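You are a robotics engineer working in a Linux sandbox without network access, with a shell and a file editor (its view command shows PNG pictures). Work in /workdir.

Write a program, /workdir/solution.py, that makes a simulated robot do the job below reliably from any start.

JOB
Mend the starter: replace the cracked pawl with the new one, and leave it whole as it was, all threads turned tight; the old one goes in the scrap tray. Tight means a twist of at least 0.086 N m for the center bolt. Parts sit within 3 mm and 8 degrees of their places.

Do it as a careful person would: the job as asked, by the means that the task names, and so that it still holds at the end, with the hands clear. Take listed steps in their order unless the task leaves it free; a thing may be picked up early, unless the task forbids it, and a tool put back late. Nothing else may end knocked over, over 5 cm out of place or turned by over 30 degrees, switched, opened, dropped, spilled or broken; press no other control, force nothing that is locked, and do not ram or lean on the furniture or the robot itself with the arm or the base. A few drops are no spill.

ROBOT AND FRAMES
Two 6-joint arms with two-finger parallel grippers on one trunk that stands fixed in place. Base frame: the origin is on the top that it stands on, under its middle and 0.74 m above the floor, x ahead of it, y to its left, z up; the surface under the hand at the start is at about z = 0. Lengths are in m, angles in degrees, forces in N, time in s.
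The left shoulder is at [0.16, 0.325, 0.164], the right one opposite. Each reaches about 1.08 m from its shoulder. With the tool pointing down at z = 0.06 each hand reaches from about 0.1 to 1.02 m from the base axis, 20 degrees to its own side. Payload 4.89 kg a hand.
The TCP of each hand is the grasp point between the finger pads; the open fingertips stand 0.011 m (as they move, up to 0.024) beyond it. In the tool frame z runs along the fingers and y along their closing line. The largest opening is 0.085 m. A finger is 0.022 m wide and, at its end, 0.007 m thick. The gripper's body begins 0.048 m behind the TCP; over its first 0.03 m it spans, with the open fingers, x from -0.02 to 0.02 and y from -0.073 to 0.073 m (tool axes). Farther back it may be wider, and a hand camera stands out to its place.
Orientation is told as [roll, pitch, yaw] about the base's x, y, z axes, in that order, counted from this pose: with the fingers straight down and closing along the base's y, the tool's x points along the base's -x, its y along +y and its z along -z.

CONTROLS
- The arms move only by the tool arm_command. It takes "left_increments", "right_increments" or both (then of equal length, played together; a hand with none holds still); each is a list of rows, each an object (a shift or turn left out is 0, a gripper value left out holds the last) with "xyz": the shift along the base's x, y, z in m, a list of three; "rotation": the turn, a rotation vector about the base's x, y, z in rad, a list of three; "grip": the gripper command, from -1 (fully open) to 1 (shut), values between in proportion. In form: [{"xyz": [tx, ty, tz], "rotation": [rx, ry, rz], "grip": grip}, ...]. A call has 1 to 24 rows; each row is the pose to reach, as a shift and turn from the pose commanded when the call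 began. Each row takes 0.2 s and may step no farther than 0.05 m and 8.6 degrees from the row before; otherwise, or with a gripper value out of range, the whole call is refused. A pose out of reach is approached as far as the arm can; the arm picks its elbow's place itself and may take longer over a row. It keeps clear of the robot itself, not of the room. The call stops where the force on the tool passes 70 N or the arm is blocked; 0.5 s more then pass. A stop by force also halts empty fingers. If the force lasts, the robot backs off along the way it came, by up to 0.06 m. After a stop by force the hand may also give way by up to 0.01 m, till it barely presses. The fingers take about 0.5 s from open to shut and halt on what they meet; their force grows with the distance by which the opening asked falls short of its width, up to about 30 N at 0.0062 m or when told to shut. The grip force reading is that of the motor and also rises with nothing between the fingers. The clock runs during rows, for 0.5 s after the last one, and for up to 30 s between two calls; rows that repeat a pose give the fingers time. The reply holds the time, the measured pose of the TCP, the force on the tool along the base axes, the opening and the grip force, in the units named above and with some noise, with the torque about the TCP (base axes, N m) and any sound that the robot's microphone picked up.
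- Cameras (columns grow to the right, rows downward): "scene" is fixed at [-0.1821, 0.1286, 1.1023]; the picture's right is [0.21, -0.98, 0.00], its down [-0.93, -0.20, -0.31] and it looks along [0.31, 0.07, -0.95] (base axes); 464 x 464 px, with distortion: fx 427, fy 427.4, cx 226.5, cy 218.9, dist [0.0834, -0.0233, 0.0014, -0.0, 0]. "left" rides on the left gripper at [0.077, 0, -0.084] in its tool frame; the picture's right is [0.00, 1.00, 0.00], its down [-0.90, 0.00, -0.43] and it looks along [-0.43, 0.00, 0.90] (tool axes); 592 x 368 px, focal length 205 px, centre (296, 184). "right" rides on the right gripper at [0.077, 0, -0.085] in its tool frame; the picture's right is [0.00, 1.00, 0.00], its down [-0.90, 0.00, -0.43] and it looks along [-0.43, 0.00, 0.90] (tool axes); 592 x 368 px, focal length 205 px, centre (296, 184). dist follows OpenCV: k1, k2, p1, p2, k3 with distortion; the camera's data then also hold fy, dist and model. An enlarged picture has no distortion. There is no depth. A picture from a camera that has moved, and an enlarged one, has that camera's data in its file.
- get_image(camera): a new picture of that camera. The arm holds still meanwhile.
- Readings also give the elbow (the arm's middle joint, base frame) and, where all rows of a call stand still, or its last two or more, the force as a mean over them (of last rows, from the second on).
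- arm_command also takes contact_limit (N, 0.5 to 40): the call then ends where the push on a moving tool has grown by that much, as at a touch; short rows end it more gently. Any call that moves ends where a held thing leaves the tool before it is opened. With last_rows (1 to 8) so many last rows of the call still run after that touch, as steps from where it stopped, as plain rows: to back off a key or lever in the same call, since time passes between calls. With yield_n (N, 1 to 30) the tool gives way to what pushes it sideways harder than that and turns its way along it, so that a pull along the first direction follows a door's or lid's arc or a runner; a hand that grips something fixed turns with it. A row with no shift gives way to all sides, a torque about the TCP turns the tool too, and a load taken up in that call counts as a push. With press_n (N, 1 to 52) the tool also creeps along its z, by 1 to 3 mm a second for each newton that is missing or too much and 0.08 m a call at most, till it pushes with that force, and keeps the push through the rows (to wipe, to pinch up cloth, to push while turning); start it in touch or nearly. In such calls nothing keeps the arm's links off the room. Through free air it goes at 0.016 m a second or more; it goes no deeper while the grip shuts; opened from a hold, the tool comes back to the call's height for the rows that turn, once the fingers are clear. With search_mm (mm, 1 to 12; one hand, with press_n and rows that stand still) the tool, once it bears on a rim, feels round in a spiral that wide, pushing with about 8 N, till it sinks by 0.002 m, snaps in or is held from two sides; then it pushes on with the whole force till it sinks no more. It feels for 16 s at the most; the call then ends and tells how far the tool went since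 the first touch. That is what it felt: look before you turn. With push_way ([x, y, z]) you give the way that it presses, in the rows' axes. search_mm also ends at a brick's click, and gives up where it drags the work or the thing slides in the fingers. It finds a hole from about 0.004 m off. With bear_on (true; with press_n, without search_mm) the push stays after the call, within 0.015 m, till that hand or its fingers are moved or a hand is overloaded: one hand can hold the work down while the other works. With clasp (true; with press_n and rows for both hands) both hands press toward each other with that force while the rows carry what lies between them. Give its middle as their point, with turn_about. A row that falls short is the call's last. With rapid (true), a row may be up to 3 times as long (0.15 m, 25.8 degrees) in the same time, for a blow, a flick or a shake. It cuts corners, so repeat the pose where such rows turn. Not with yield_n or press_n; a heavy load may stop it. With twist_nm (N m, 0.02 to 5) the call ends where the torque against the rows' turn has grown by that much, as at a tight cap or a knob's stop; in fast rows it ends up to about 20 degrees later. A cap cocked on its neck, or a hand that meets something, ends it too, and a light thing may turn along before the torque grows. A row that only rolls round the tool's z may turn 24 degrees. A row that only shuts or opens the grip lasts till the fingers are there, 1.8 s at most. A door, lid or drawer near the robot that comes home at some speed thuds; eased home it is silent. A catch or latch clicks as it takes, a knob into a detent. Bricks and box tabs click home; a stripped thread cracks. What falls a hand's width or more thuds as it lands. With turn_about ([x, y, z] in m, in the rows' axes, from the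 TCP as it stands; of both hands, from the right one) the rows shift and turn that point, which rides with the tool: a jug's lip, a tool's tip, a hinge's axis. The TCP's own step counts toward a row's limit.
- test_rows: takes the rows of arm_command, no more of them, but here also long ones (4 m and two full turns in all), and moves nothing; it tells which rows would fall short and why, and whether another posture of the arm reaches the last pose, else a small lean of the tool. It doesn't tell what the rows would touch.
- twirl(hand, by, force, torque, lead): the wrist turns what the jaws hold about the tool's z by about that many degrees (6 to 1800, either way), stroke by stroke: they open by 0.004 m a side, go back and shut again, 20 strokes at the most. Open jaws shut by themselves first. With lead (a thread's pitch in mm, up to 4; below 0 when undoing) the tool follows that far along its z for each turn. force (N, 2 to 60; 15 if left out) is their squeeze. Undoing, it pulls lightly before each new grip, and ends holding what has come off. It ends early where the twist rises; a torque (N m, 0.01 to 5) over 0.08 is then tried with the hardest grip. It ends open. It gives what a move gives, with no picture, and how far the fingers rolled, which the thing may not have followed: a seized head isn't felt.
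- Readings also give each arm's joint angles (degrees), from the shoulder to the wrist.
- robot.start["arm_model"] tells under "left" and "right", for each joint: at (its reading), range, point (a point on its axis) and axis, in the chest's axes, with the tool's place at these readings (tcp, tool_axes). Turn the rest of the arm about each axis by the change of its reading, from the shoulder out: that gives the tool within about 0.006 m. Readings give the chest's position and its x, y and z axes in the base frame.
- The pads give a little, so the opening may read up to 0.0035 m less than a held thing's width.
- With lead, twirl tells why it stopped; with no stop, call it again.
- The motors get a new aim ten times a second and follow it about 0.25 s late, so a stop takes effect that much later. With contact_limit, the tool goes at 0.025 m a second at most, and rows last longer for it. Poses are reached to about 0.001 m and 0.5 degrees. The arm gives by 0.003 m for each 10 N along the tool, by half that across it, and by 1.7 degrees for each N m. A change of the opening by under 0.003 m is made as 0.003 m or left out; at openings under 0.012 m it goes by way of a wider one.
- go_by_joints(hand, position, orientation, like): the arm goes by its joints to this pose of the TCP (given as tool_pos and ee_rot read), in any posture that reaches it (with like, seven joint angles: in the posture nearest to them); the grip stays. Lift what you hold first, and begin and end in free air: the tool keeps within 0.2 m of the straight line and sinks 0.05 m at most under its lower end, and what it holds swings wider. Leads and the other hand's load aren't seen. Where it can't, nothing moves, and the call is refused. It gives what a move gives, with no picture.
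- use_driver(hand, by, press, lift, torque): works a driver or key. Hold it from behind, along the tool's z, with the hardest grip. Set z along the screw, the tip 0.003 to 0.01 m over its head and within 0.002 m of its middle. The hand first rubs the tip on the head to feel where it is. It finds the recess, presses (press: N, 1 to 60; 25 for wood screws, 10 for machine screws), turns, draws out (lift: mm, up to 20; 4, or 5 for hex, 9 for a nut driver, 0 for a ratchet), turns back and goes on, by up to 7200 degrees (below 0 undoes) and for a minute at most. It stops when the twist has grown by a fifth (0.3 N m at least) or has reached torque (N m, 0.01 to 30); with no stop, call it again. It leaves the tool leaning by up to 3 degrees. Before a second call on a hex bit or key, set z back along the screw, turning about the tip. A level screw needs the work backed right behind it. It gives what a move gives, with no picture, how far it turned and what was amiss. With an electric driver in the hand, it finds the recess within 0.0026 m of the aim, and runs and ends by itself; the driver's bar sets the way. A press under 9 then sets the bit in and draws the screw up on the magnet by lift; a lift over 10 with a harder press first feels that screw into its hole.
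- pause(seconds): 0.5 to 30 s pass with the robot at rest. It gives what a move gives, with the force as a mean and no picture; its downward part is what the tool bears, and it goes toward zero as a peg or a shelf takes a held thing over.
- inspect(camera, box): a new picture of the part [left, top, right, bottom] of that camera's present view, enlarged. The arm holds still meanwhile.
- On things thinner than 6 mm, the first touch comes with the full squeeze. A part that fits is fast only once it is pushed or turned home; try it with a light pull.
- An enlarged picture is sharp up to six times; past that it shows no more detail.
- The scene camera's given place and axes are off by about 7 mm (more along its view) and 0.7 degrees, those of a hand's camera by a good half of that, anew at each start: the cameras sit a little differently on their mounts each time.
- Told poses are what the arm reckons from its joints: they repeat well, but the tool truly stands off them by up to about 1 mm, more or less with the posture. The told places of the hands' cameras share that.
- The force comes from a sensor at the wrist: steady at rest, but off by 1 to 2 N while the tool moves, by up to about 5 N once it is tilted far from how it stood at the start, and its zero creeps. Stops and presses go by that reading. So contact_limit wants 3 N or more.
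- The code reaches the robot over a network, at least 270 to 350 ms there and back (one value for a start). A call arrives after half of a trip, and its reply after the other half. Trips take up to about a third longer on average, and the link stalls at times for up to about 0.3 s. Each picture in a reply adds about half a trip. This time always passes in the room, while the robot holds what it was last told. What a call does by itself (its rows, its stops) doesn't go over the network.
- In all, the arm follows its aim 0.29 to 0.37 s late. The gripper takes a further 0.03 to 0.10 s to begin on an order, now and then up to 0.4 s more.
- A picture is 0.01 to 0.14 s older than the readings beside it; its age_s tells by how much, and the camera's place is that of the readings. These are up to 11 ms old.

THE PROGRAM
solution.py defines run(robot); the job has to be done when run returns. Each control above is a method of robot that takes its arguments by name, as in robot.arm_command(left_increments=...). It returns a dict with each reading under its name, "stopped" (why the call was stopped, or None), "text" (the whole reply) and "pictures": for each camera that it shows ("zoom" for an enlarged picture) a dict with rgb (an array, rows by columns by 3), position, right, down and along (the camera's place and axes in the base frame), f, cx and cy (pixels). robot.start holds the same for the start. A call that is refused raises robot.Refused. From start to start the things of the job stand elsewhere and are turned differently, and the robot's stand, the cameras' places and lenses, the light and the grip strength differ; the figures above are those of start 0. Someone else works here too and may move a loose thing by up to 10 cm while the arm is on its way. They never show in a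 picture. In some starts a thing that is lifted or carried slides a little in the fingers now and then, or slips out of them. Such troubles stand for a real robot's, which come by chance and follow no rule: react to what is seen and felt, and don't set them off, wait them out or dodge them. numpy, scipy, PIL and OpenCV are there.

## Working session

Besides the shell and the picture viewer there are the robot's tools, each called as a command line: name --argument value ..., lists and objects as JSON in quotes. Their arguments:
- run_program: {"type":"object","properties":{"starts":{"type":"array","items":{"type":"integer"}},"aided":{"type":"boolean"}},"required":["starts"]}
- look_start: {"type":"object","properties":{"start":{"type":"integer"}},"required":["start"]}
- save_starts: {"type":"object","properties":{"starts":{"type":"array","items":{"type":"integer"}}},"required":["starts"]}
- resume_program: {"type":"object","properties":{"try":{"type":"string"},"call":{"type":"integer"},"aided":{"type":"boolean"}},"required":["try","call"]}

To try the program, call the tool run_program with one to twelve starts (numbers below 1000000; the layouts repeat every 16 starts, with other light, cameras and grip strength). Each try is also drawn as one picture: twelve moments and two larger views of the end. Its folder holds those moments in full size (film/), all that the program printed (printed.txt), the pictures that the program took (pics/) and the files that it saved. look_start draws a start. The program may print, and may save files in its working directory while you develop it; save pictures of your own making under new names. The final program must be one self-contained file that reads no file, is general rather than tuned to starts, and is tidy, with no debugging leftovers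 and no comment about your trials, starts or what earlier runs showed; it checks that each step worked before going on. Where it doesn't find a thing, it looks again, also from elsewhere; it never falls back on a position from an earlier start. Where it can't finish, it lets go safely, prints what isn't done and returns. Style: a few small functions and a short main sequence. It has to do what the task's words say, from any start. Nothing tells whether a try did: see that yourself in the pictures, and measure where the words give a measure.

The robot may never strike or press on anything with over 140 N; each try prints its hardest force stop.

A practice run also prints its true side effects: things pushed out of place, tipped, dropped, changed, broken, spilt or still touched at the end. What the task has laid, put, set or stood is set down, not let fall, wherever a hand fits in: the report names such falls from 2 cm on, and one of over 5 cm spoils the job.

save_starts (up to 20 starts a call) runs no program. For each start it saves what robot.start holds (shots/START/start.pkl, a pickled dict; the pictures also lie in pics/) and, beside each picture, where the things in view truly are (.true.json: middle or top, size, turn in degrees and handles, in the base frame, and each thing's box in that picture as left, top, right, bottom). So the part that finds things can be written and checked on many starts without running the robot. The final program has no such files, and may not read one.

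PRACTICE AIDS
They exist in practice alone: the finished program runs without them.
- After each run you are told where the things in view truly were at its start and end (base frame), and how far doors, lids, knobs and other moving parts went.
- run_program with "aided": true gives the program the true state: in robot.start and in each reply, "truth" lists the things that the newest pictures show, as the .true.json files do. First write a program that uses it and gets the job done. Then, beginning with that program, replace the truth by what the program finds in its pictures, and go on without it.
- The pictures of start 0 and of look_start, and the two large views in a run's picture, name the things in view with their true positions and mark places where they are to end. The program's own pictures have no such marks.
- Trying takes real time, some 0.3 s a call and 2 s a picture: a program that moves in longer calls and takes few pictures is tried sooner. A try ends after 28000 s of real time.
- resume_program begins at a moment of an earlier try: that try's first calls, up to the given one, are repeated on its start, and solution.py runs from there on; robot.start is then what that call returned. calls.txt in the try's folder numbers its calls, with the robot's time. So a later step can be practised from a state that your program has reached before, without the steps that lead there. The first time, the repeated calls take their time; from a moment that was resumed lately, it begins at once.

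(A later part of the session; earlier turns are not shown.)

```bash
cd /workdir; cat src/e_job.py
```

```text
# ---------------------------------------------------------------- finding things

class Bench:
    """Where the things are, and which hand works among them; the other one is parked."""

    def __init__(self, robot):
        self.robot, self.places, self.views, self.held = robot, {}, [], None
        self.hand, self.idle = (Hand(robot, name, self.places) for name in ('left', 'right'))

    def use(self, hand):
        if hand is self.idle:
            self.hand.park()
            self.hand, self.idle = self.idle, self.hand
        if hand.mount is CAMERA:
            hand.travel(hand.lookout)
            hand.calibrate()

    def either_hand(self):
        for hand in (self.hand, self.idle):
            self.use(hand)
            yield hand

    def survey(self, things):
        """Looks over the whole bench and notes roughly where these things are."""
        for hand in sorted((self.hand, self.idle), key=lambda hand: -hand.side * hand.pose[1, 3]):
            hand.park()
        self.views = [View(self.robot.inspect(camera='scene', box=[0, 0, 464, 464])['pictures']['zoom'])]
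        across = spot(self.views, STARTER)[1, 3] * self.hand.side < 0
        self.use(self.hand if across else self.idle)
        self.hand.jaws(0)
        for turn in (0, 90, 180):
            self.hand.travel(self.hand.lookout @ pose(yaw=turn * self.hand.side))
            self.views.append(self.hand.look(self.hand.pose[:3, 3] * (1, 1, 0), 1))
        for thing in things:
            self.note(thing, spot(self.views, thing))

    def load(self, thing):
        """The parts that lie on a thing."""
        T, radius = self.places.get(thing), {STARTER: 0.075, TRAY: 0.06, PLATE: 0.012}.get(thing, 0)
        return [part for part, P in self.others(thing)
                if T is not None and part.grips and apart(P, T) < radius and P[2, 3] > T[2, 3] + 0.007]

    def note(self, thing, T):
        for part in self.load(thing):
            self.places[part] = T @ inv(self.places[thing]) @ self.places[part]
        self.places[thing] = T

    def others(self, thing):
        return [item for item in self.places.items() if item[0] is not thing]

    def accept(self, thing, view, poses, slack):
        score, T = best_fit(view, thing, poses, slack, self.others(thing))
        if score > 0.75:
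            self.note(thing, T)
        return score > 0.75

    def see(self, thing, view=None):
        """Measures where exactly a thing is that should be in view; tells whether it is there."""
        T = self.places[thing]
        view = view or self.hand.look(T[:3, 3], max(thing.radius + 0.012, 0.035))
        turns = {PLATE: [0], WASHER: [0], BOLT: range(-30, 30, 5)}.get(thing, range(-10, 11, 2))
        rests = [pose(yaw=turn) @ pose(*-T[:3, 3]) @ T for turn in turns]
        found = search(view, thing, rests, grid(T[:3, 3], 0.006, MM), MM, self.others(thing))
        return self.accept(thing, view, [T] + found[:2], (MM, MM, 0.2 * MM, 2, 0.3, 0.3))

    def seek(self, thing, half):
        """Looks for a thing within `half` of where it was; tells whether it is there."""
        T = self.places[thing]
        view = self.hand.look(T[:3, 3] * (1, 1, 0), thing.radius + half)
        places = grid(T[:3, 3] * (1, 1, 0), half, 1.5 * MM)
        rests = thing.rests or [pose(yaw=yaw_of(T) + turn) for turn in range(-60, 60, 2)]
        if thing.grips:
            for base, level in ((TRAY, 0.004), (STARTER, 0.026)):
                places[base.distance(self.places[base], places + (0, 0, 0.002)) < 0, 2] = level
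            for other, place in self.others(thing):
                if other.grips and other not in self.load(thing):
                    places = places[other.distance(place, places + (0, 0, 0.006)) > 0.003]
        found = search(view, thing, rests, places, 1.5 * MM)[:12]
        return (self.accept(thing, view, found, (1.5 * MM, 1.5 * MM, 0.2 * MM, 4, 0.3, 0.3))
                or thing.grips and self.accept(thing, view, found, (3 * MM, 3 * MM, 5 * MM, 8, 10, 10)))

    def reachable(self, goals, start, width=0.085, part=None, sweep=0):
        """Those poses, the easiest first, that the working hand can get to without meeting a thing."""
        fingers = fingers_shape(width)
        points = np.vstack([fingers.points[::3], fingers.corners])
        balls = np.vstack([np.c_[points, np.full(len(points), MM)], HAND_BALLS[2:]])
        free = (T for T in self.hand.ranked(goals, start, sweep)
                if all((other.distance(place, apply(T, balls[:, :3])) > balls[:, 3]).all()
                       for other, place in self.others(part)))
        return (T for T in itertools.islice(free, 8) if self.hand.route(T, sweep) is not None)

    def stand_over(self, place, away_from=()):
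        """Brings a hand to where it looks down on the place, from another side than before."""
        stations = [pose(*place[:2, 3]) @ T for T in turned([pose(0.035, 0, 0.125)], 30)]
        stations = [T for T in stations if all(apart(T, former) > 0.04 for former in away_from)] or stations
        for hand in self.either_hand():
            for station in self.reachable(stations, hand.pose):
                hand.jaws(0.085)
                hand.travel(station)
                return station

    def locate(self, thing):
        """Finds a thing: from one side, more widely from others, then after a new survey."""
        base = STARTER if thing in self.load(STARTER) else thing
        for _ in range(2):
            stations = []
            for half in (0.05, 0.11, 0.11):
                station = self.stand_over(self.places[base], stations)
                if station is None:
                    break
                stations.append(station)
                if base is not thing and (self.see(base) or self.seek(base, half)) and self.see(thing):
                    return self.places[thing]
                if self.seek(thing, half):
                    return self.places[thing]
            self.survey([base] if base in LOOKS else [])
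        raise Trouble(f'the {thing.name} is not to be found')

    def free_spots(self, part):
        """Places with bare bench to set the part down, turned anew: near it, towards the bench's middle."""
        spots, T = grid((0.1, 0, 0), 0.3, 0.015), self.places[part]
        patch = at(np.vstack([circle(radius) for radius in range(6, 46, 6)]), 0)
        free = np.max([view.share('bare', spots, patch) for view in self.views], 0) > 0.96
        for other, place in self.others(part):
            if other not in self.load(part):
                free &= other.distance(place, spots) > 0.06
        spots = sorted(spots[free], key=lambda spot: norm(spot - (0.18, 0, 0)) + 0.8 * norm(spot - T[:3, 3]))
        return [pose(*spot, yaw_of(T) + turn) for spot in spots[:60:2] for turn in range(45, 316, 30)]


# ---------------------------------------------------------------- handling parts

HOVER = 0.022       # how far above a grip the hand stops to take a close look
PLAY = 0.012        # how much wider than a part the jaws open
TIP = 58            # a part that lies on its side falls onto its face when set down at this slant


def plan(bench, part, spots, tip=0):
    """The hand's poses for taking the part and for setting it on one of the spots, or None."""
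    T, width = bench.places[part], part.width + PLAY
    starts = [part.foot(T) @ grip for grip in part.grips]
    if tilt_of(T) > 45:
        starts = [S for S in starts if abs(S[:3, 1] @ T[:3, 0]) > 0.9 and (not tip or S[:3, 0] @ T[:3, 2] < 0.5)]
    for hand in bench.either_hand():
        for start in bench.reachable(starts, hand.pose, width, part):
            grip = inv(part.foot(T)) @ start @ pose(pitch=tip)
            if tip:
                corners = apply(grip @ inv(start) @ T, part.corners)
                lowest = corners[corners[:, 2] < corners[:, 2].min() + 0.0025]
                grip = pose(*-lowest[:, :2].mean(0), 0.003 - lowest[:, 2].min()) @ grip
            for end in bench.reachable([spot @ grip for spot in spots], start, width, part):
                return start, end


def line_up_stack(hand, goal):
    """Pinches plate, washer and bolt from one stand and crosswise, which brings them onto one axis."""
    for turn in (np.copysign(90, -hand.config(goal)[3]), 0):
        hand.go(above(goal @ pose(yaw=turn), HOVER))
        for part, height in ((PLATE, 0), (WASHER, 0.0097), (BOLT, 0.019)):
            if hand.feel(above(goal @ pose(yaw=turn), height)) > 0.003 or abs(hand.jaws(0) - part.width) > 0.003:
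                raise Trouble(f'the {part.name} is not in the stack')
            hand.jaws(part.width + PLAY)
        hand.jaws(PLATE.width + PLAY)


def pick(bench, part, start):
    hand, grip = bench.hand, inv(part.foot(bench.places[part])) @ start
    hand.jaws(part.width + PLAY)
    hand.travel(above(start, HOVER))
    if not bench.see(part):
        raise Trouble(f'the {part.name} is not where it was')
    goal = part.foot(bench.places[part]) @ grip
    if part is PLATE and bench.places[part][2, 3] < 0.003 and len(bench.load(part)) == 2:
        line_up_stack(hand, goal)
    hand.go(above(goal, 0.014))
    if hand.feel(goal) > 0.003 or abs(hand.jaws(0) - part.width) > 0.003:
        raise Trouble(f'the {part.name} is not in the jaws')
    hand.held_width, bench.held = hand.width, (part, inv(goal) @ bench.places[part])
    hand.feel(above(goal, HOVER), limit=12)


def aim(bench, base, seat):
    """Looks at the base and the held part; returns the hand's pose that brings the part to the seat."""
    hand, (part, held) = bench.hand, bench.held
    bench.note(part, hand.pose @ held)
    if not bench.see(base):
        raise Trouble(f'the {base.name} is not where it was')
    bench.note(part, hand.pose @ held)
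    if bench.see(part):
        bench.held = part, inv(hand.pose) @ bench.places[part]
    return upright(bench.places[base]) @ seat @ inv(part.foot(bench.places[part])) @ upright(hand.pose)


def put(bench, end):
    """Sets the held part down with the hand at `end`; on the starter or tray it takes aim first."""
    hand, (part, held) = bench.hand, bench.held
    base = next((base for base in (STARTER, TRAY) if apart(end, bench.places[base]) < 0.05), None)
    seat = base and inv(upright(bench.places[base])) @ part.foot(end @ held)
    hand.travel(above(end, HOVER))
    for offset in np.vstack([(0, 0), (0, 0), circle(0.8 * MM, 4)]):
        goal = (aim(bench, base, seat) if base else end) @ pose(*offset)
        if base is STARTER:
            hand.settle(above(goal, 0.018))
        if hand.feel(above(goal, -0.002)) < (0.004 if base is STARTER else 0.007):
            return release(bench)
        hand.go(above(goal, HOVER))
    raise Trouble(f'the {part.name} does not go down')


def release(bench):
    """Opens the jaws and draws them up."""
    hand = bench.hand
    if bench.held:
        bench.note(bench.held[0], hand.pose @ bench.held[1])
    bench.held = None
    hand.jaws(hand.width + PLAY)
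    hand.go(above(hand.pose, HOVER if tilt_of(hand.pose) < 10 else 0.07))


def let_go(bench):
    """After a mishap: sets down whatever is still in the jaws, and gets the hand clear."""
    hand = bench.hand
    if hand.held_width:
        part, held = bench.held
        bench.note(part, hand.pose @ held)
        grip = inv(part.foot(bench.places[part])) @ upright(hand.pose)
        for end in bench.reachable([spot @ grip for spot in bench.free_spots(part)], hand.pose, part=part):
            hand.travel(above(end, 0.005))
            break
    if hand.shut and hand.width > 0.005:
        hand.feel(above(hand.pose, 0.02 - hand.pose[2, 3]))
    release(bench)
    hand.rise(CLEAR_Z)


def bring(bench, part, base, seats, is_there):
    """Brings the part to a seat on the base; by way of the bench if it must be set right or handed over."""
    bench.locate(part)
    for _ in range(6):
        if is_there(bench.places[part]):
            return
        T, way = bench.places[part], None
        spots = [bench.places[base] @ seat for seat in seats] if base else bench.free_spots(part)
        if base in (TRAY, None) or tilt_of(T) < 3 and part not in bench.load(STARTER):
            way = plan(bench, part, spots)
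        elif tilt_of(T) > 45:
            way = plan(bench, part, spots if part is BOLT else bench.free_spots(part), TIP)
        way = way or plan(bench, part, bench.free_spots(part))
        if not way:
            raise Trouble(f'no hand can take the {part.name}')
        pick(bench, part, way[0])
        put(bench, way[1])
        if tilt_of(way[1]) > 10 or not bench.see(part):
            bench.locate(part)
    raise Trouble(f'the {part.name} does not get to its place')


# ---------------------------------------------------------------- the bolt

def touch_bolt(bench, sweep):
    """Sets the shut jaws on the bolt, free to turn by `sweep`; returns how far its head stands proud."""
    starts = [upright(bench.places[STARTER]) @ T for T in turned([pose(z=CLEAR_Z)], 15)]
    for hand in bench.either_hand():
        for start in bench.reachable(starts, hand.pose, sweep=sweep):
            hand.jaws(0.06)
            hand.travel(start)
            if not bench.see(STARTER):
                bench.locate(STARTER)
                raise Trouble('the starter is not where it was')
            hand.jaws(0)
            flush = pose(*bench.places[STARTER][:2, 3], BOLT_TOP + finger_reach(0), yaw_of(start))
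            hand.go(above(flush, 0.011))
            hand.feel(above(flush, -0.004))
            return (hand.pose - flush)[2, 3]
    raise Trouble('the bolt is out of reach')


def press_turn(hand, degrees, force):
    """Turns the touched bolt by bearing on its head, which also pins the starter down; returns the twist."""
    start, zero = hand.aim, hand.reply[hand.name + '_torque'][2]
    hand.follow([hand.aim] * 14, press_n=force, bear_on=True)
    hand.follow([hand.aim @ pose(yaw=yaw) for yaw in np.linspace(0, degrees, 22)], press_n=force, bear_on=True)
    twist = hand.reply[hand.name + '_torque'][2] - zero
    hand.go(above(start @ pose(yaw=degrees), 0.025))
    return twist


def twirl(hand, turns):
    """Takes the touched bolt by its flats and twirls it in, or out; returns what the robot felt."""
    top = hand.aim
    hand.go(above(top, 0.004))
    hand.jaws(0.024)
    hand.feel(above(top, -0.006))
    felt = hand.note(hand.robot.twirl(hand=hand.name, by=360 * turns, lead=np.sign(turns), force=20))
    if felt and hand.width < 0.016:
        hand.feel(above(hand.pose, -0.006))
    hand.jaws(0.03)
    hand.go(pose(*top[:2, 3], CLEAR_Z, yaw_of(hand.pose)))
    return felt or ''


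# ---------------------------------------------------------------- the job

def sits(part, T, seat, slack=0.002):
    return tilt_of(T) < 5 and norm((part.foot(T) - seat)[:3, 3]) < slack


def missing_from_plate(bench):
    """Looks at the plate; returns which of the washer and the bolt are not on it."""
    plate, missing = bench.places[PLATE], []
    loose = 0.006 * sits(PLATE, plate, bench.places[STARTER] @ PLATE_SEAT)
    bench.places.update({WASHER: plate @ ON_PLATE[WASHER], BOLT: above(plate @ ON_PLATE[BOLT], loose)})
    view = bench.hand.look(bench.places[WASHER][:3, 3], 0.035)
    for part in (BOLT, WASHER):
        if not bench.see(part, view) or apart(bench.places[part], plate) > 0.0045:
            bench.places[part] = pose(*plate[:2, 3])
            missing.insert(0, part)
    return missing


def size_up(bench):
    """find the starter, the new pawl and the tray"""
    bench.places.clear()
    bench.survey(list(LOOKS))
    starter = bench.locate(STARTER)
    bench.places[PLATE] = starter @ PLATE_SEAT
    bench.places.update({part: starter @ PLATE_SEAT @ T for part, T in ON_PLATE.items()})
    view = bench.hand.look(starter[:3, 3], 0.06)
    toes = np.array([apply(starter @ seat, np.array([0.017, 0.001, 0.012])) for seat in PAWL_SEATS])
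    order = np.argsort(view.read(cv2.blur(view.rgb[..., 2], (7, 7)), toes))
    for pawl, i in zip((OLD_PAWL, GOOD_PAWL), order):
        bench.places[pawl] = starter @ PAWL_SEATS[i] @ pawl.rests[0]
    bench.seat = PAWL_SEATS[order[0]]


def slacken_bolt(bench):
    """slacken the center bolt"""
    bench.flush = touch_bolt(bench, 60)
    if abs(press_turn(bench.hand, 60, 30)) > 0.1:
        raise Trouble('the bolt is still tight')


def undo_bolt(bench):
    """unscrew the center bolt"""
    for _ in range(5):
        touch_bolt(bench, 180)
        if 'come off' in twirl(bench.hand, -3.3):
            return bench.places.update({BOLT: above(bench.places[PLATE] @ ON_PLATE[BOLT], 0.006)})
    raise Trouble('the bolt does not come out')


def lift_plate(bench):
    """set the friction plate aside with its washer and bolt"""
    bring(bench, PLATE, None, [], lambda T: T[2, 3] < 0.003 and tilt_of(T) < 3)
    missing = missing_from_plate(bench)
    for part in missing:
        bench.locate(part)
    for part in missing:
        seat = pose(z=0.012 if part is WASHER else 0.003)
        bring(bench, part, PLATE, turned([seat], 15), lambda T: part in bench.load(PLATE) and tilt_of(T) < 10)


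def scrap_old_pawl(bench):
    """put the cracked pawl in the scrap tray"""
    bench.locate(TRAY)
    seats = [pose(x, y, 0.004) @ T for x in (-0.025, 0, 0.025) for y in (-0.018, 0, 0.018) for T in turned([pose()], 30)]
    bring(bench, OLD_PAWL, TRAY, seats, lambda T: OLD_PAWL in bench.load(TRAY) and T[2, 3] < 0.02)


def fit_new_pawl(bench):
    """set the new pawl on its pin"""
    bring(bench, NEW_PAWL, STARTER, [bench.seat], lambda T: sits(NEW_PAWL, T, bench.places[STARTER] @ bench.seat))


def refit_plate(bench):
    """put the friction plate, washer and bolt back"""
    bring(bench, PLATE, STARTER, turned([PLATE_SEAT], 30), lambda T: sits(PLATE, T, bench.places[STARTER] @ PLATE_SEAT))
    if missing_from_plate(bench):
        lift_plate(bench)
        raise Trouble('the stack came apart')


def tighten_bolt(bench):
    """tighten the center bolt"""
    for _ in range(10):
        proud = touch_bolt(bench, -180) - bench.flush
        if proud > 0.9 * MM:
            twirl(bench.hand, min(proud / MM - 0.4, 3))
        elif press_turn(bench.hand, -150, 30) > 0.13:
            return
    raise Trouble('the bolt does not get tight')


STEPS = [size_up, slacken_bolt, undo_bolt, lift_plate, scrap_old_pawl, fit_new_pawl, refit_plate, tighten_bolt]


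def attempt(bench, step, tries=4):
    """Does a step, again after a mishap; tells whether it is done."""
    for _ in range(tries):
        try:
            step(bench)
            return True
        except (Trouble, bench.robot.Refused) as trouble:
            print(f'While trying to {step.__doc__}: {trouble}.')
            with contextlib.suppress(Trouble, bench.robot.Refused):
                let_go(bench)
    return False


def run(robot):
    bench = Bench(robot)
    left = list(itertools.dropwhile(lambda step: attempt(bench, step), STEPS))
    with contextlib.suppress(Trouble, robot.Refused):
        bench.hand.park()
    print('Not done: ' + '; '.join(step.__doc__ for step in left) + '.' if left else 'The starter is mended.')
```

```bash
cd /workdir; cat src/d_hand.py src/dbg.py
```

```text
# ---------------------------------------------------------------- moving

CAMERA = pose(-0.077, 0, 0.0845, 90, 0, 154.5)      # in the hand's frame, as built
CARRY_Z = 0.094     # at this height of the TCP a held part passes over the starter's bare post,
CLEAR_Z = 0.115     # at this one the fingers pass over its bolt
HIGH_Z = 0.33       # and at this one over the leaflet
# Balls (x, y, z, radius) that wrap the hand, in its frame.
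HAND_BALLS = np.array([(0, -0.04, 0, 0.02), (0, 0.04, 0, 0.02), (0, -0.045, 0.06, 0.035),
                       (0, 0.045, 0.06, 0.035), (-0.077, 0, 0.095, 0.035), (0, 0, 0.15, 0.045),
                       (0, 0, 0.25, 0.05)])


class Hand:
    """One arm. For planning, its upright poses are (x, y, z, twist of the wrist)."""

    def __init__(self, robot, name, places):
        self.robot, self.name, self.places = robot, name, places
        self.side = 1 if name == 'left' else -1
        self.home = pose(0.27, 0.86 * self.side, HIGH_Z, 90 * self.side)
        self.lookout = pose(0.22, 0, HIGH_Z, 90 * self.side)
        self.mount, self.held_width, self.shut = CAMERA, None, False
        self.aim = np.zeros((4, 4))     # the pose last commanded, as far as it is known
        self.note(robot.start)

    def note(self, reply):
        self.reply, self.width = reply, reply[self.name + '_gripper_width']
        self.pose = pose(*reply[self.name + '_tool_pos'], *reply[self.name + '_ee_rot'][::-1])
        error = abs(self.aim - self.pose)
        if error[:3, 3].max() > 1.5 * MM or error.max() > 0.02:
            self.aim = self.pose
        if self.held_width and self.width < self.held_width - 4 * MM:
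            self.held_width = None
            raise Trouble('a part slipped out of the fingers')
        return reply['stopped']

    def rows(self, poses):
        axes = Rotation.from_matrix([T[:3, :3] for T in (self.aim, *poses)])
        turns, summed = (axes[1:] * axes[0].inv()).as_rotvec(), (axes[1:] * axes[:-1].inv()).as_rotvec().cumsum(0)
        turns = np.where(norm(summed, axis=1, keepdims=True) < 3.1, turns, summed)
        return {self.name + '_increments': [{'xyz': (T - self.aim)[:3, 3].tolist(), 'rotation': turn.tolist()}
                                            for T, turn in zip(poses, turns)]}

    def follow(self, poses, **options):
        """Goes through the poses; returns why it stopped short, if it did."""
        for i in range(0, len(poses), 22):
            reply = self.robot.arm_command(**self.rows(poses[i:i + 22]), **options)
            self.aim = goal = poses[i:i + 22][-1]
            if self.note(reply) or norm((goal - self.pose)[:3, 3]) > 0.02:
                return reply['stopped'] or 'out of reach'
            self.aim = 0.7 * self.aim + 0.3 * self.pose

    def line(self, goal, step):
        shift = (goal - self.aim)[:3, 3]
        start, end = Rotation.from_matrix([self.aim[:3, :3], goal[:3, :3]])
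        turn = (end * start.inv()).as_rotvec()
        n = int(max(norm(shift) / step, np.degrees(norm(turn)) / 7)) + 1
        poses, shares = np.repeat([goal], n, 0), np.arange(1 - n, 1)[:, None] / n
        poses[:, :3, 3] += shares * shift
        poses[:, :3, :3] = (Rotation.from_rotvec(shares * turn) * end).as_matrix()
        return poses

    def go(self, goal):
        """Moves straight to the goal through free air."""
        if self.follow(self.line(goal, 0.015 if self.held_width else 0.04)):
            raise Trouble('the arm was held up')

    def settle(self, goal):
        """Comes down to the goal, again if need be: the joints stick in smaller moves."""
        self.go(goal)
        for _ in range(3):
            if apart(goal, self.pose) > 0.3 * MM:
                self.go(above(goal, 0.004))
                self.go(goal)

    def feel(self, goal, limit=4):
        """Moves gently to the goal or to the first touch; returns the way left."""
        self.follow(self.line(goal, 2 * MM), contact_limit=limit)
        return norm((goal - self.pose)[:3, 3])

    def jaws(self, width):
        self.held_width, self.shut = None, width == 0
        rows = [{'grip': float(np.clip(1 - 2 * width / 0.085, -1, 1))}]
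        self.note(self.robot.arm_command(**{self.name + '_increments': rows}))
        return self.width

    def heading(self, ways):
        """The direction of the arm's plane when the TCP is at these places."""
        x, y = ways[..., 0] - 0.06, ways[..., 1] - 0.42 * self.side
        return np.degrees(np.arctan2(y, x) + self.side * np.arcsin(np.minimum(0.133 / np.hypot(x, y), 1)))

    def config(self, T):
        return np.r_[T[:3, 3], wrap(yaw_of(T) - self.heading(T[:3, 3]))]

    def crowding(self, configs):
        """A cost for being near the leaflet, the robot's pole, the arm's own base or a wall shelf."""
        heading = self.heading(configs)
        arm = np.array([(-0.1, 0.127 * self.side, 0.242, 0.065), (-0.25, 0.127 * self.side, 0.33, 0.05)])
        from_base = norm(configs[..., :2] - (0.06, 0.42 * self.side), axis=-1)
        cost = (np.maximum(0.235 - from_base, 0) / 0.01) ** 2
        for balls, yaw in ((HAND_BALLS, heading + configs[..., 3]), (arm, heading)):
            c, s = np.cos(np.radians(yaw))[..., None], np.sin(np.radians(yaw))[..., None]
            bx, by, bz, radius = balls.T
            points = configs[..., None, :3] + np.stack([c * bx - s * by, s * bx + c * by, bz + 0 * c], -1)
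            x, y, z = np.moveaxis(points, -1, 0)
            pole = np.hypot(x - np.clip(x, -0.09, np.where(z < 0.15, 0.05, 0)), y) - 0.035
            wall = np.where(z + radius > 0.5, 0.35, 0.42) - abs(x)
            near = (np.maximum(radius + 0.04 - pole, 0) ** 2 + np.maximum(radius - wall, 0) ** 2) / 0.02 ** 2
            if LEAFLET in self.places:
                gap = LEAFLET.distance(self.places[LEAFLET], points) - radius
                near += (np.maximum(0.035 - gap, 0) / 0.004) ** 2
            cost += near.sum(-1)
        return cost

    def routes(self, goal):
        """Ways to the goal, best first: up, across by at most one waypoint, and down."""
        start, end, ways = self.config(self.pose), self.config(goal), []
        low = CARRY_Z if self.held_width else CLEAR_Z
        for z in (low, 0.2, HIGH_Z) if LEAFLET in self.places else (HIGH_Z,):
            a, b = (np.r_[c[:2], max(c[2], z), c[3]] for c in (start, end))
            middle = (a + b) / 2
            vias = [(x, y * self.side) for x in (0.12, 0.16, 0.2, 0.25, 0.3) for y in (-0.12, 0, 0.12, 0.35)]
            ways += [[start, a, np.r_[via, middle[2], twist], b, end] for via in [middle[:2]] + vias
                     for twist in (a[3], middle[3], b[3], -120, 0, 120)]
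        ways = np.array(ways)
        shares = np.linspace(0, 1, 9)[1:, None]
        dense = (ways[:, :-1, None] * (1 - shares) + ways[:, 1:, None] * shares).reshape(len(ways), -1, 4)
        length = norm(np.diff(dense, axis=1, prepend=ways[:, :1]) * (1, 1, 1, 0.001), axis=2)
        cost = (length * (1 + 5 * dense[..., 2] * bool(self.held_width) + self.crowding(dense))).sum(1)
        return ways[np.argsort(cost)]

    def poses(self, way, step, turn):
        """Poses along the way, at most `step` and `turn` apart."""
        fine = np.vstack([np.linspace(a, b, 60) for a, b in zip(way, way[1:])])
        fine[:, 3] += self.heading(fine)
        moves = np.diff(fine, axis=0, prepend=fine[:1])
        clock = np.cumsum(np.maximum(norm(moves[:, :3], axis=1) / step, abs(moves[:, 3]) / turn))
        legs = np.r_[0, clock[59::60]]
        ticks = np.concatenate([np.linspace(a, b, int(b - a + 1.99))[1:] for a, b in zip(legs, legs[1:])])
        return [pose(*(np.interp(t, clock, column) for column in fine.T)) for t in np.r_[ticks, legs[-1]]]

    def route(self, goal, sweep=0):
        """A way that the robot can follow to the goal, where it can then turn by `sweep`; or None."""
        then = [goal @ pose(yaw=sweep * share) for share in (0.25, 0.5, 0.75, 1)]
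        for way in self.routes(goal)[:16:4]:
            rows = self.rows(self.poses(way, 0.16, 45)[-20:] + then)
            if 'every row is in reach' in self.robot.test_rows(**rows)['text']:
                return way

    def ranked(self, goals, start, sweep=0):
        """The goals within the wrist's range: first those with room around them and near the start."""
        configs = np.reshape([self.config(T) for T in goals], (-1, 4))
        swept = configs[:, None] + np.linspace(0, sweep, 5)[:, None] * (0, 0, 0, 1)
        twist = abs(swept[..., 3]).max(1)
        cost = self.crowding(swept).mean(1) + norm((configs - self.config(start)) * (20, 20, 0, 0.01), axis=1)
        return [goals[i] for i in np.argsort(cost + np.maximum(twist - 130, 0) / 15)
                if twist[i] < (162 if tilt_of(goals[i]) < 10 else 90)]

    def travel(self, goal):
        """Goes round what is in the way to the goal, and lightly down the last stretch."""
        way = self.route(goal)
        if way is None:
            raise Trouble('there is no way for the arm')
        if tilt_of(self.pose) > 0.8:
            self.go(upright(self.pose))
        if self.follow(self.poses(way[:-1], 0.025 if self.held_width else 0.045, 7.5)):
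            raise Trouble('the arm was held up')
        self.go(above(goal, max(CARRY_Z - goal[2, 3], 0)))
        if goal[2, 3] < CARRY_Z and self.follow(self.line(goal, 5 * MM), contact_limit=6):
            raise Trouble('something is in the way')

    def park(self):
        """Draws back from the wall, rises and swings out to the side."""
        if apart(self.pose, self.home) > 0.01:
            if LEAFLET not in self.places:
                self.go(pose(min(self.pose[0, 3], 0.3), *self.pose[1:3, 3], yaw_of(self.pose)))
            self.travel(self.home)

    def look(self, point, half):
        """A picture from the hand's camera that shows at least `half` around the point."""
        self.note(self.robot.pause(seconds=0.5))
        x, y, z = apply(inv(self.pose @ self.mount), point)
        h = np.clip(204.7 * half / z, 31, 184)
        w = h * 592 / 368
        u, v = np.clip(296 + 204.7 * x / z, w, 592 - w), np.clip(184 + 204.7 * y / z, h, 368 - h)
        reply = self.robot.inspect(camera=self.name, box=[float(k) for k in (u - w, v - h, u + w, v + h)])
        return View(reply['pictures']['zoom'], self.pose @ self.mount, [(fingers_shape(self.width), self.pose)])

    def calibrate(self):
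        """Measures how the camera sits on its mount from a picture of the fingers."""
        for width in (0.07, 0.06, 0.08):
            fingers = fingers_shape(self.jaws(width))
            view = self.look(self.pose[:3, 3], 0.038)
            view.screens, rests = [], [pose(z=z * MM, yaw=yaw_of(self.pose)) for z in range(-12, 13)]
            found = search(view, fingers, rests, grid(self.pose[:3, 3], 0.011, 0.7 * MM), 0.7 * MM)
            score, T = best_fit(view, fingers, found[:3], (MM, MM, MM, 0.4, 0.4, 0.4))
            if score > 0.85:
                self.mount = inv(T) @ view.camera
                return
        raise Trouble('the camera does not show the fingers')




# ================= development only
import json as _json, time as _time, pickle as _pickle, traceback as _tb, sys as _sys
def six(T):
    e=Rotation.from_matrix(T[:3,:3]).as_euler('xyz',degrees=True); return np.round(np.r_[T[:3,3]*1000,e[::-1]],1).tolist()
_LOG=open('log.txt','w')
def log(*a):
    print('[%d %.0f]'%(SPY.n,SPY.last['clock']),*a,file=_LOG,flush=True)
class Spy:
    def __init__(s,robot):
        s.robot=robot; s.start=robot.start; s.Refused=robot.Refused; s.n=0; s.log={}; s.last=dict(robot.start); s.truth={}; s.take(robot.start)
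    def take(s,r):
        for t in r.get('truth',[]) or []: s.truth[t['name']]=t
    def __getattr__(s,name):
        f=getattr(s.robot,name)
        def g(**k):
            r=f(**k); s.take(r)
            s.n+=1
            if name!='test_rows': s.last.update({a:b for a,b in r.items() if a.startswith(('left_','right_','clock'))})
            if name!='test_rows' and r.get('stopped'): log('   stop:',str(r['stopped'])[:130])
            for l in r.get('text','').split('\n'):
                if 'sound' in l[:12] or 'heard' in l: log('   SOUND',l[:100]); print('SOUND',s.last['clock'],l[:80])
            return r
        return g
_NAMES={STARTER:'recoil starter',TRAY:'scrap tray',PLATE:'friction plate',OLD_PAWL:'cracked pawl',NEW_PAWL:'new pawl',GOOD_PAWL:'starter pawl',BOLT:'center bolt',WASHER:'spacer washer'}
def tru(*names):
    return ' '.join('%s %s y%g t%g;'%(n.split()[-1],np.round(np.array(t['centre'])*1000).astype(int).tolist(),t['yaw'],t['tilt']) for n in names for t in [SPY.truth.get(n)] if t and 'centre' in t)
def _wrap(owner,name,show):
    f=owner[name] if isinstance(owner,dict) else getattr(owner,name)
    def g(*a,**k):
        t=_time.process_time(); r=f(*a,**k); m=show(r,*a,**k)
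        if m is not None: log(name,m,'(%.0fs)'%(_time.process_time()-t) if _time.process_time()-t>3 else '')
        return r
    g.__name__=name
    if isinstance(owner,dict): owner[name]=g
    else: setattr(owner,name,g)
_NV=[0]
def _fitlog(r,view,shape,poses,slack,others=()):
    _NV[0]+=1
    _pickle.dump(dict(rgb=cv2.imencode('.png',view.rgb.astype('uint8'))[1],camera=view.camera,matrix=view.matrix,focus=view.focus,shape=shape.name,T=r[1],T0=poses[0],score=r[0],
        screens=[(abs(s.corners[8,1]) if 0 else getattr(s,'w',None),T) for s,T in view.screens],others=[(s.name,T) for s,T in others],truth=dict(SPY.truth)),open('v%03d.pkl'%_NV[0],'wb'))
    return 'v%d %s %.2f %s | %s'%(_NV[0],shape.name,r[0],six(r[1]),tru(_NAMES.get(shape,'')))
_fs=fingers_shape
def fingers_shape(w):
    s=_fs(w); s.w=w; return s
_wrap(globals(),'best_fit',_fitlog)
_wrap(Hand,'feel',lambda r,h,*a,**k:'left %.1f at %s F %s'%(r*1000,six(h.pose),h.reply[h.name+'_force']))
_wrap(Hand,'jaws',lambda r,h,w:'%.1f gf %s'%(r*1000,h.reply[h.name+'_grip_force']) if w==0 and r>0.002 else None)
_wrap(Hand,'travel',lambda r,h,T:'%s %s tw %.0f crowd %.1f'%(h.name,six(h.pose)[:4],h.config(h.pose)[3],h.crowding(h.config(h.pose))))
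_wrap(Hand,'route',lambda r,h,T,*a:'NONE %s %s'%(h.name,six(T)[:4]) if r is None else None)
_wrap(globals(),'touch_bolt',lambda r,*a:'%.1f | %s'%(r*1000,tru('center bolt','spacer washer','friction plate','recoil starter')))
_wrap(globals(),'press_turn',lambda r,*a:'%s'%(r,))
_Ti=Trouble.__init__
def _ti(s,*a):
    _Ti(s,*a); log('TROUBLE',*a,tru('center bolt','spacer washer','friction plate','new pawl','cracked pawl'))
Trouble.__init__=_ti
def _step(f):
    def g(bench):
        log('=====',f.__name__)
        _pickle.dump(dict(places={s.name:T for s,T in bench.places.items()},hand=bench.hand.name,mounts={h.name:(None if h.mount is CAMERA else h.mount) for h in(bench.hand,bench.idle)},
            seat=getattr(bench,'seat',None),flush=getattr(bench,'flush',0),n=SPY.n,views=[(v.rgb.astype('uint8'),v.camera,v.matrix,v.focus) for v in bench.views]),open('state_%s.pkl'%f.__name__,'wb'))
        return f(bench)
    g.__name__=f.__name__; g.__doc__=f.__doc__
    return g
STEPS[:]=map(_step,STEPS)
def restore(robot,path):
    d=_pickle.load(open(path,'rb')); robot.start=robot.pause(seconds=0.5); b=Bench(robot); S={s.name:s for s in globals().values() if isinstance(s,Shape)}
    b.places.update({S[n]:T for n,T in d['places'].items()}); b.seat=d['seat']; b.flush=d.get('flush',0)
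    if b.hand.name!=d['hand']: b.hand,b.idle=b.idle,b.hand
    for h in (b.hand,b.idle):
        if d['mounts'][h.name] is not None: h.mount=d['mounts'][h.name]
    for rgb,cam,m,f in d['views']:
        v=View.__new__(View); v.rgb=np.float32(rgb); v.camera=cam; v.eye=cam[:3,3]; v.matrix=m; v.focus=f; v.screens=[]; b.views.append(v)
    return b
_run=run
def run(robot):
    global SPY
    SPY=Spy(robot)
    try: globals().get('exp',_run)(SPY)
    except Exception: log(_tb.format_exc()); print('CRASH',_tb.format_exc()[-200:])
    print('end',SPY.last['clock'],'cpu %.0f'%_time.process_time())
```

```bash
cd /workdir; cat src/a_geo.py src/b_shapes.py src/c_vision.py
```

```text
"""Replaces the cracked pawl of a recoil starter.

Poses are 4 x 4 matrices in the base frame. A hand's frame stands upright at the TCP: y is the
closing line, the fingers point along -z and the camera rides on the -x side.
"""
import contextlib
import functools
import itertools

import cv2
import numpy as np
from numpy.linalg import inv, norm
from scipy.spatial import ConvexHull
from scipy.spatial.transform import Rotation

MM = 0.001


class Trouble(Exception):
    """A step did not work out."""


# ---------------------------------------------------------------- geometry

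def pose(x=0.0, y=0.0, z=0.0, yaw=0.0, pitch=0.0, roll=0.0):
    T = np.eye(4)
    T[:3, :3] = Rotation.from_euler('xyz', [roll, pitch, yaw], degrees=True).as_matrix()
    T[:3, 3] = x, y, z
    return T


def apply(T, points):
    return points @ T[:3, :3].T + T[:3, 3]


def yaw_of(T):
    return np.degrees(np.arctan2(T[1, 0], T[0, 0]))


def wrap(angle, period=360):
    return (angle + period / 2) % period - period / 2


def apart(A, B):
    return norm(A[:2, 3] - B[:2, 3])


def tilt_of(T):
    return np.degrees(np.arccos(np.clip(T[2, 2], -1, 1)))


def upright(T):
    return pose(*T[:3, 3], yaw_of(T))


def above(T, height):
    return pose(z=height) @ T


def turned(poses, step):
    """The poses, each turned about the origin's z in steps all the way round."""
    return [pose(yaw=yaw) @ T for T in poses for yaw in range(0, 360, step)]


def circle(radius, n=24, centre=(0, 0), start=0, span=360):
    angles = np.radians(start + np.linspace(0, span, n, endpoint=span < 360))
    return centre + radius * np.c_[np.cos(angles), np.sin(angles)]


def box(x0, x1, y0, y1):
    return np.array([(x0, y0), (x1, y0), (x1, y1), (x0, y1)], float)


def at(outline, z):
    """A flat outline at height z, from mm to m."""
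    return np.c_[outline, np.full(len(outline), z)] * MM


def loop(outline, z):
    return at(np.vstack([outline, outline[:1]]), z)


def prism(outline, bottom, top):
    return np.vstack([at(outline, bottom), at(outline, top)])


def disc(radius, z, centre=(0, 0)):
    """A circle as a chain of chords whose middles lie on it."""
    n = int(12 + 1.2 * radius)
    return loop(circle(radius / np.cos(np.pi / n), n, centre), z)


class Shape:
    """A thing as the edges that show in pictures and the convex solids that it is made of.

    rests: the poses in which it can lie at the origin; grips: the hand's poses to take it, from its foot.
    """

    def __init__(self, name, lines, solids, spacing=2 * MM, rests=(), width=None, grips=()):
        self.name, self.rests, self.width, self.grips = name, rests, width, grips
        points, ways = [], []
        for a, b in itertools.chain(*(zip(line, line[1:]) for line in lines)):
            n = max(1, int(norm(b - a) / spacing))
            points += [a + (b - a) * (i + 0.5) / n for i in range(n)]
            ways += [(b - a) / norm(b - a)] * n
        self.points, self.ways = np.array(points), np.array(ways)
        self.corners = np.vstack(solids)
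        self.radius = norm(self.corners[:, :2], axis=1).max()
        self.solids = [np.unique(ConvexHull(s).equations.round(6), axis=0) for s in solids]

    def foot(self, T):
        """The upright frame beneath the shape when it stands at T."""
        return pose(*T[:2, 3], apply(T, self.corners)[:, 2].min(), yaw_of(T))

    def hides(self, T, points, eye):
        """Which of the points the shape, standing at T, hides from the eye."""
        points, eye = apply(inv(T), points), apply(inv(T), eye)
        hidden = np.zeros(len(points), bool)
        for planes in self.solids:
            height = points @ planes[:, :3].T + planes[:, 3] + 0.15 * MM
            climb = (eye - points) @ planes[:, :3].T + 1e-12
            enter = np.where(climb < 0, -height / climb, 0).max(1, initial=0)
            leave = np.where(climb > 0, -height / climb, 1).min(1, initial=1)
            hidden |= enter < leave
        return hidden

    def distance(self, T, points):
        """About how far outside the shape the points lie."""
        points = apply(inv(T), points)
        return np.min([(points @ s[:, :3].T + s[:, 3]).max(-1) for s in self.solids], 0)


# ---------------------------------------------------------------- the things (outlines in mm)

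def starter_shape():
    lines = [disc(65, 29.6), disc(60.2, 26), disc(9.9, 38), disc(5.5, 54)]
    for angle in (-90, 30, 150):
        ear = circle(76.9, 1, start=angle)[0]
        lines += [disc(3.3, 29.6, ear), at(circle(9.25, 8, ear, angle - 70, 140), 29.6),
                  at(circle(70.9, 30, (0, 0), angle + 13, 94), 29.6)]
    return Shape('starter', lines, [prism(circle(70), 0, 26), prism(circle(10), 26, 38),
                                    prism(circle(5.5), 38, 54)])


def pawl_shape(name):
    """Its x runs from the pivot hole to the tip of the toe, and its origin is in the middle."""
    toe = np.array([(5.05, -2.17), (16.8, -2.3), (22.1, -0.7), (22.25, 0), (19.5, 5), (7.2, 9.7)])
    heel = np.vstack([toe[-1], circle(7.05, 10, (-15.2, 0), 101.6, 180), toe[0]])
    lines = [prism([corner], -6, 6) for corner in toe[[2, 4, 5]]]
    for z in (-6, 6):
        lines += [loop(np.vstack([heel[1:], toe[1:]]), z), disc(3.1, z, (-15.2, 0))]
    faces = [pose(z=0.006), pose(z=0.006, roll=180), pose(z=0.0088, roll=-90) @ pose(yaw=-6.7),
             pose(z=0.0048, roll=90) @ pose(yaw=-8.5)]
    return Shape(name, lines, [prism(heel, -6, 6), prism(toe, -6, 6)], 1.5 * MM,
                 rests=turned(faces, 8), width=0.0445, grips=turned([pose(z=0.0244, yaw=90)], 180))


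def tray_shape():
    rim = np.vstack([circle(10, 4, (55 * x, 40 * y), start, 90)
                     for x, y, start in [(1, 1, 0), (-1, 1, 90), (-1, -1, 180), (1, -1, 270)]])
    walls = [prism(side * wall, 0, 30) for side in (-1, 1)
             for wall in (box(62, 65, -45, 45), box(-60, 60, 47, 50))]
    return Shape('scrap tray', [loop(rim, 30), loop(rim - 3 * np.sign(rim), 30)],
                 [prism(rim, 0, 4)] + walls, 5 * MM, rests=turned([pose()], 4))


def plate_shape():
    lines = [disc(29, 2), disc(22.15, 2.8), disc(14.95, 3.1), disc(15, 11.4)]
    return Shape('friction plate', lines, [prism(circle(29), 0, 2), prism(circle(14.9), 2, 11.4)],
                 rests=[pose()], width=0.03, grips=turned([pose(z=0.0285)], 30))


def washer_shape():
    lines = [disc(10.5, -3.3), disc(10.5, 3.1), disc(6.3, 3.75)]
    return Shape('spacer washer', lines, [prism(circle(10.4), -3.75, 3.1)], MM,
                 rests=[pose(z=0.00375)] + turned([pose(z=0.0105, roll=90)], 10),
                 width=0.021, grips=turned([pose(z=0.0262)], 30))


def bolt_shape():
    """Its origin is just above the head, where the jaws' middle is when they take it lying."""
    lines = [loop(circle(7.3, 6), -3), disc(9, -12.3), disc(8.7, -11.1)]
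    lines += [prism([(x, 0)], -30.5, -13) for x in (-4, 4)]
    solids = [prism(circle(7.3, 6), -11.1, -3), prism(circle(8.7), -12.5, -11.1), prism(circle(3.9), -31, -12.5)]
    return Shape('center bolt', lines, solids, MM, rests=turned([pose(z=0.012, roll=75)], 8),
                 width=0.0135, grips=turned([pose(z=0.027, yaw=90)], 180))


STARTER, TRAY, PLATE, WASHER, BOLT = starter_shape(), tray_shape(), plate_shape(), washer_shape(), bolt_shape()
OLD_PAWL, NEW_PAWL, GOOD_PAWL = map(pawl_shape, ('cracked pawl', 'new pawl', 'sound pawl'))
LEAFLET = Shape('leaflet', [], [np.vstack([at(box(-210, 210, 0, 193), 0), at(box(-210, 210, 130, 140), 265)])])

# Where the parts sit in the starter's frame.
PAWL_SEATS = turned([pose(-0.009, -0.025, 0.026, -11.1) @ pose(0.0152)], 180)
PLATE_SEAT = pose(z=0.038)
ON_PLATE = {WASHER: pose(z=0.01575), BOLT: pose(z=0.032)}
BOLT_TOP = 0.067


def finger_reach(width):
    """How far the fingertips stand beyond the TCP."""
    return np.interp(width, [0, 0.013, 0.03, 0.045, 0.06, 0.073, 0.085],
                     [0.024, 0.0243, 0.0235, 0.0218, 0.0189, 0.0152, 0.0107])


def fingers_shape(width):
    lines, solids = [], [prism(box(-20, 20, -40, 40), 48, 78)]
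    tip = -finger_reach(width) / MM
    for side in (-1, 1):
        face, seam, back, link, knuckle = side * (width / MM / 2 + np.array([0.05, 1.57, 6.65, 16, 35]))
        lines += [MM * np.array(line) + (0, 0, tip * MM) for line in (
            [(-11, seam, 3.1), (-11, back, 3.1), (-11, back, 37), (-11, seam, 37), (-11, seam, 3.1)],
            [(-7, face, -0.4), (7, face, -0.4)], [(11, face, 5), (11, face, 36.9), (11, seam, 36.9)])]
        solids += [prism(box(-11, 11, face, back), tip + 3.1, tip + 36.9),
                   prism(box(-9, 9, face, back), tip, tip + 3.1),
                   prism(box(-7.5, 7.5, back, link), tip + 10, 48),
                   prism(box(-19, 19, back, knuckle), tip + 42, 60)]
    return Shape('fingers', lines, solids, 1 * MM)


# What each thing looks like from afar: (colour, points at which it shows that colour).
PRINTS = np.vstack([circle(38, 8, (-25, 68)), circle(26, 6, (130, 72))]) * MM
BORDER = np.array([(x, 7) for x in range(-195, 196, 39)]
                  + [(x, y) for x in (65, 195) for y in (40, 80, 120)]) * MM
LOOKS = {
    STARTER: [('red', at(circle(67), 28)), ('grey', at(circle(48, 12), 26)),
              ('grey', at([(x, 107) for x in range(-30, 31, 10)], 15))],
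    TRAY: [('yellow', at(np.vstack([circle(20, 6), circle(45, 12)]), 15)),
           ('wood', at(circle(105, 12), 0))],
    NEW_PAWL: [('white', at(np.vstack([[(0, 0)], circle(4, 4)]), 8)), ('wood', at(circle(36, 16), 0))],
    LEAFLET: [('white', BORDER @ [(1, 0, 0), (0, 0.45, 0.89)]),
              ('ink', PRINTS @ [(1, 0, 0), (0, 0.45, 0.89)]),
              ('wood', at([(x, -14) for x in range(-195, 196, 39)], 0))],
}


# ---------------------------------------------------------------- seeing

class View:
    """A picture with its camera. `screens` lists the (shape, pose) that stand in the way."""

    def __init__(self, picture, camera=None, screens=()):
        self.rgb, self.camera, self.screens = np.float32(picture['rgb']), camera, list(screens)
        if camera is None:
            axes = np.transpose([picture[key] for key in ('right', 'down', 'along')])
            self.camera = pose(*picture['position'])
            self.camera[:3, :3] = Rotation.from_matrix(axes).as_matrix()
        self.eye, self.focus = self.camera[:3, 3], picture['f']
        lens = [(picture['f'], 0, picture['cx'] - 0.5),
                (0, picture.get('fy', picture['f']), picture['cy'] - 0.5), (0, 0, 1)]
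        self.matrix = np.float32(lens @ inv(self.camera)[:3])

    def project(self, points):
        q = apply(self.matrix, points)
        return q[..., :2] / np.maximum(q[..., 2:], 1e-3)

    def scale(self, point):
        """Pixels to the metre at the point."""
        return self.focus / norm(point - self.eye)

    def shows(self, points):
        uv = self.project(points)
        return ((uv > 2) & (uv < np.array(self.rgb.shape[1::-1]) - 3)).all(-1)

    def read(self, image, points):
        """The image's values where the points appear; 0 outside the picture."""
        uv = np.float32(self.project(points))
        flat = uv.reshape(-1, 2)
        flat = np.pad(flat, ((0, -len(flat) % 1000), (0, 0))).reshape(-1, 1000, 2)
        values = cv2.remap(image, flat, None, cv2.INTER_LINEAR)
        return values.ravel()[:uv.size // 2].reshape(uv.shape[:-1])

    def edges(self, shape, T, others=()):
        """The shape's edge points that show when it stands at T, and their normals in the picture."""
        points = apply(T, shape.points)
        keep = self.shows(points)
        for screen, place in [(shape, T), *self.screens, *others]:
            keep &= ~screen.hides(place, points, self.eye)
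        points, ways = points[keep], shape.ways[keep] @ T[:3, :3].T
        along = self.project(points + ways * MM) - self.project(points)
        return points, along[:, ::-1] * (1, -1) / (norm(along, axis=1, keepdims=True) + 1e-9)

    def colours(self):
        """Maps from 0 to 1 of the colours that matter, judged against that of the bench."""
        bench = grid((0.1, 0, 0), 0.2, 0.008)
        u, v = self.project(bench[self.shows(bench)]).astype(int).T
        wood = np.median(self.rgb[v, u][self.rgb[v, u, 0] > 1.3 * self.rgb[v, u, 2] + 40], 0)
        r, g, b = np.log((self.rgb + 8) / (wood + 8)).transpose(2, 0, 1)

        def ramp(x, a, b):
            return np.clip((x - a) / (b - a), 0, 1)

        red, rough = ramp(r - g, 0.2, 0.5), cv2.morphologyEx(g, cv2.MORPH_GRADIENT, np.ones((3, 3)))
        wood = (ramp(abs(r - g), 0.2, 0.1) * ramp(abs(g - b), 0.35, 0.2) * ramp(abs(r - b), 0.4, 0.25)
                * ramp(g, -0.9, -0.6))
        return {'red': red, 'yellow': ramp(g - b, 0.25, 0.5), 'ink': np.maximum(red, ramp(g, -0.3, -0.6)),
                'grey': ramp(b - r, 0.1, 0.3) * ramp(g, 0.1, -0.1),
                'white': ramp(b - r, 0.2, 0.45) * ramp(g, -0.15, 0.1),
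                'wood': wood, 'bare': wood * ramp(rough, 0.35, 0.2)}

    def share(self, colour, places, points):
        """For each place, the share of the points about it that show the colour."""
        return self.read(self.colours[colour], places[:, None] + np.float32(points)).mean(1)


def grid(centre, half, step):
    offsets = np.arange(-half, half + step / 2, step)
    return np.float32([(x, y, 0) for x in offsets for y in offsets] + np.array(centre))


def spot(views, shape):
    """The pose on the bench at which the pictures' colours best match the thing's looks."""
    step, turn = {LEAFLET: (0.012, 4), STARTER: (0.006, 15)}.get(shape, (0.004, 360))
    places, found = grid((0.1, 0, 0), 0.42, step), []
    for T in turned([pose()], turn):
        total = 0
        for view in views:
            score = np.prod([view.share(colour, places, apply(T, points)) for colour, points in LOOKS[shape]], 0)
            size = 1 + 2 * int(0.016 / step)
            total += score + cv2.dilate(score.reshape(-1, round(len(score) ** 0.5)), np.ones((size, size))).ravel()
        found.append((total.max(), pose(*places[total.argmax()]) @ T))
    return max(found, key=lambda item: item[0])[1]


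def nearest_edges(view, points, normals, reach):
    """For each point, how many pixels along its normal the picture has an edge, and how clear it is."""
    steps = np.arange(-np.ceil(reach) - 1.5, np.ceil(reach) + 2, 0.5)
    uv = np.float32(view.project(points)[:, None] + normals[:, None] * steps[:, None])
    profile = cv2.remap(cv2.GaussianBlur(view.rgb, (0, 0), 0.7), uv, None, cv2.INTER_CUBIC,
                        borderMode=cv2.BORDER_REPLICATE)
    slope = norm(np.diff(np.sqrt(np.maximum(profile, 0) + 5), axis=1), axis=2) * 2
    left, mid, right = slope[:, :-2], slope[:, 1:-1], slope[:, 2:]
    offsets = steps[1:-2] + 0.25 + 0.25 * (left - right) / np.minimum(left - 2 * mid + right, -1e-6)
    clear = np.clip((mid - 0.1) / 0.3, 0, 1) * (mid >= np.maximum(left, right))
    pick = np.arange(len(mid)), (clear * np.sqrt(mid) * np.exp(-(offsets / reach) ** 2)).argmax(1)
    return np.clip(offsets[pick], -99, 99), clear[pick]


def fit(view, shape, T, slack, others=(), frame=None):
    """Moves the shape from T until its edges lie on the picture's: (share of edges that do, pose).

    slack: how far off T may be in x, y, z, yaw, pitch and roll of `frame` (upright if left out).
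    """
    frame = pose(*T[:3, 3], yaw_of(T)) if frame is None else frame
    slack, x, start = np.array(slack, float), np.zeros(6), inv(frame) @ T
    scale = view.scale(T[:3, 3])
    for reach in np.geomspace(np.clip(1.5 * slack[0] * scale, 3, 25), 2, 10):
        points, normals = view.edges(shape, T, others)
        if len(points) < 12:
            return 0, T
        offsets, clear = nearest_edges(view, points, normals, reach)
        local, uv = apply(inv(frame @ pose(*x * slack)), points), view.project(points)
        slopes = np.transpose([((view.project(apply(frame @ pose(*(x + d) * slack), local)) - uv)
                                * normals).sum(1) * 10 for d in np.eye(6) / 10])
        weights = clear / (1 + (2 * offsets / reach) ** 2) * 400 / reach ** 2 / len(points)
        x += np.linalg.solve(slopes.T * weights @ slopes + np.eye(6), slopes.T * weights @ offsets - x)
        T = frame @ pose(*x * slack) @ start
    return np.mean(clear * (abs(offsets) < 1 + 0.15 * MM * scale)), T


def best_fit(view, shape, poses, slack, others=()):
    return max((fit(view, shape, T, slack, others) for T in poses), key=lambda item: item[0])


def search(view, shape, rests, places, step, others=()):
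    """The likeliest poses of the shape: each of the rests at the best of the places, `step` apart."""
    centre = np.median(places, 0)
    smooth = cv2.GaussianBlur(np.sqrt(view.rgb + 5), (0, 0), 1)
    dx, dy = (cv2.Sobel(smooth, -1, *order, scale=1 / 8) for order in ((1, 0), (0, 1)))
    whole, maps = np.hypot(norm(dx, axis=2), norm(dy, axis=2)) + 1e-6, []
    size = 1 + 2 * int(step * view.scale(centre) / 2)
    for c, s in circle(1, 16)[:8]:
        across = norm(c * dx + s * dy, axis=2)
        clear = np.clip((across - 0.08) / 0.25, 0, 1) * (across / whole) ** 8
        maps.append(cv2.blur(cv2.dilate(np.float32(clear), np.ones((size, size))), (size, size)))
    found = []
    for rest in rests:
        points, normals = view.edges(shape, pose(*centre) @ rest, others)
        some = slice(None, None, 1 + len(points) // 70)
        points, bins = np.float32(points[some] - centre), np.arctan2(*normals[some].T[::-1]) * 8 / np.pi
        score = sum((view.read(maps[k], places[:, None] + points[bins.round() % 8 == k]).sum(1)
                     for k in set(np.int32(bins.round() % 8))), np.zeros(len(places)))
        found.append((score.max() / max(len(points), 12), pose(*places[score.argmax()]) @ rest))
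    return [T for _, T in sorted(found, key=lambda item: -item[0])]
```

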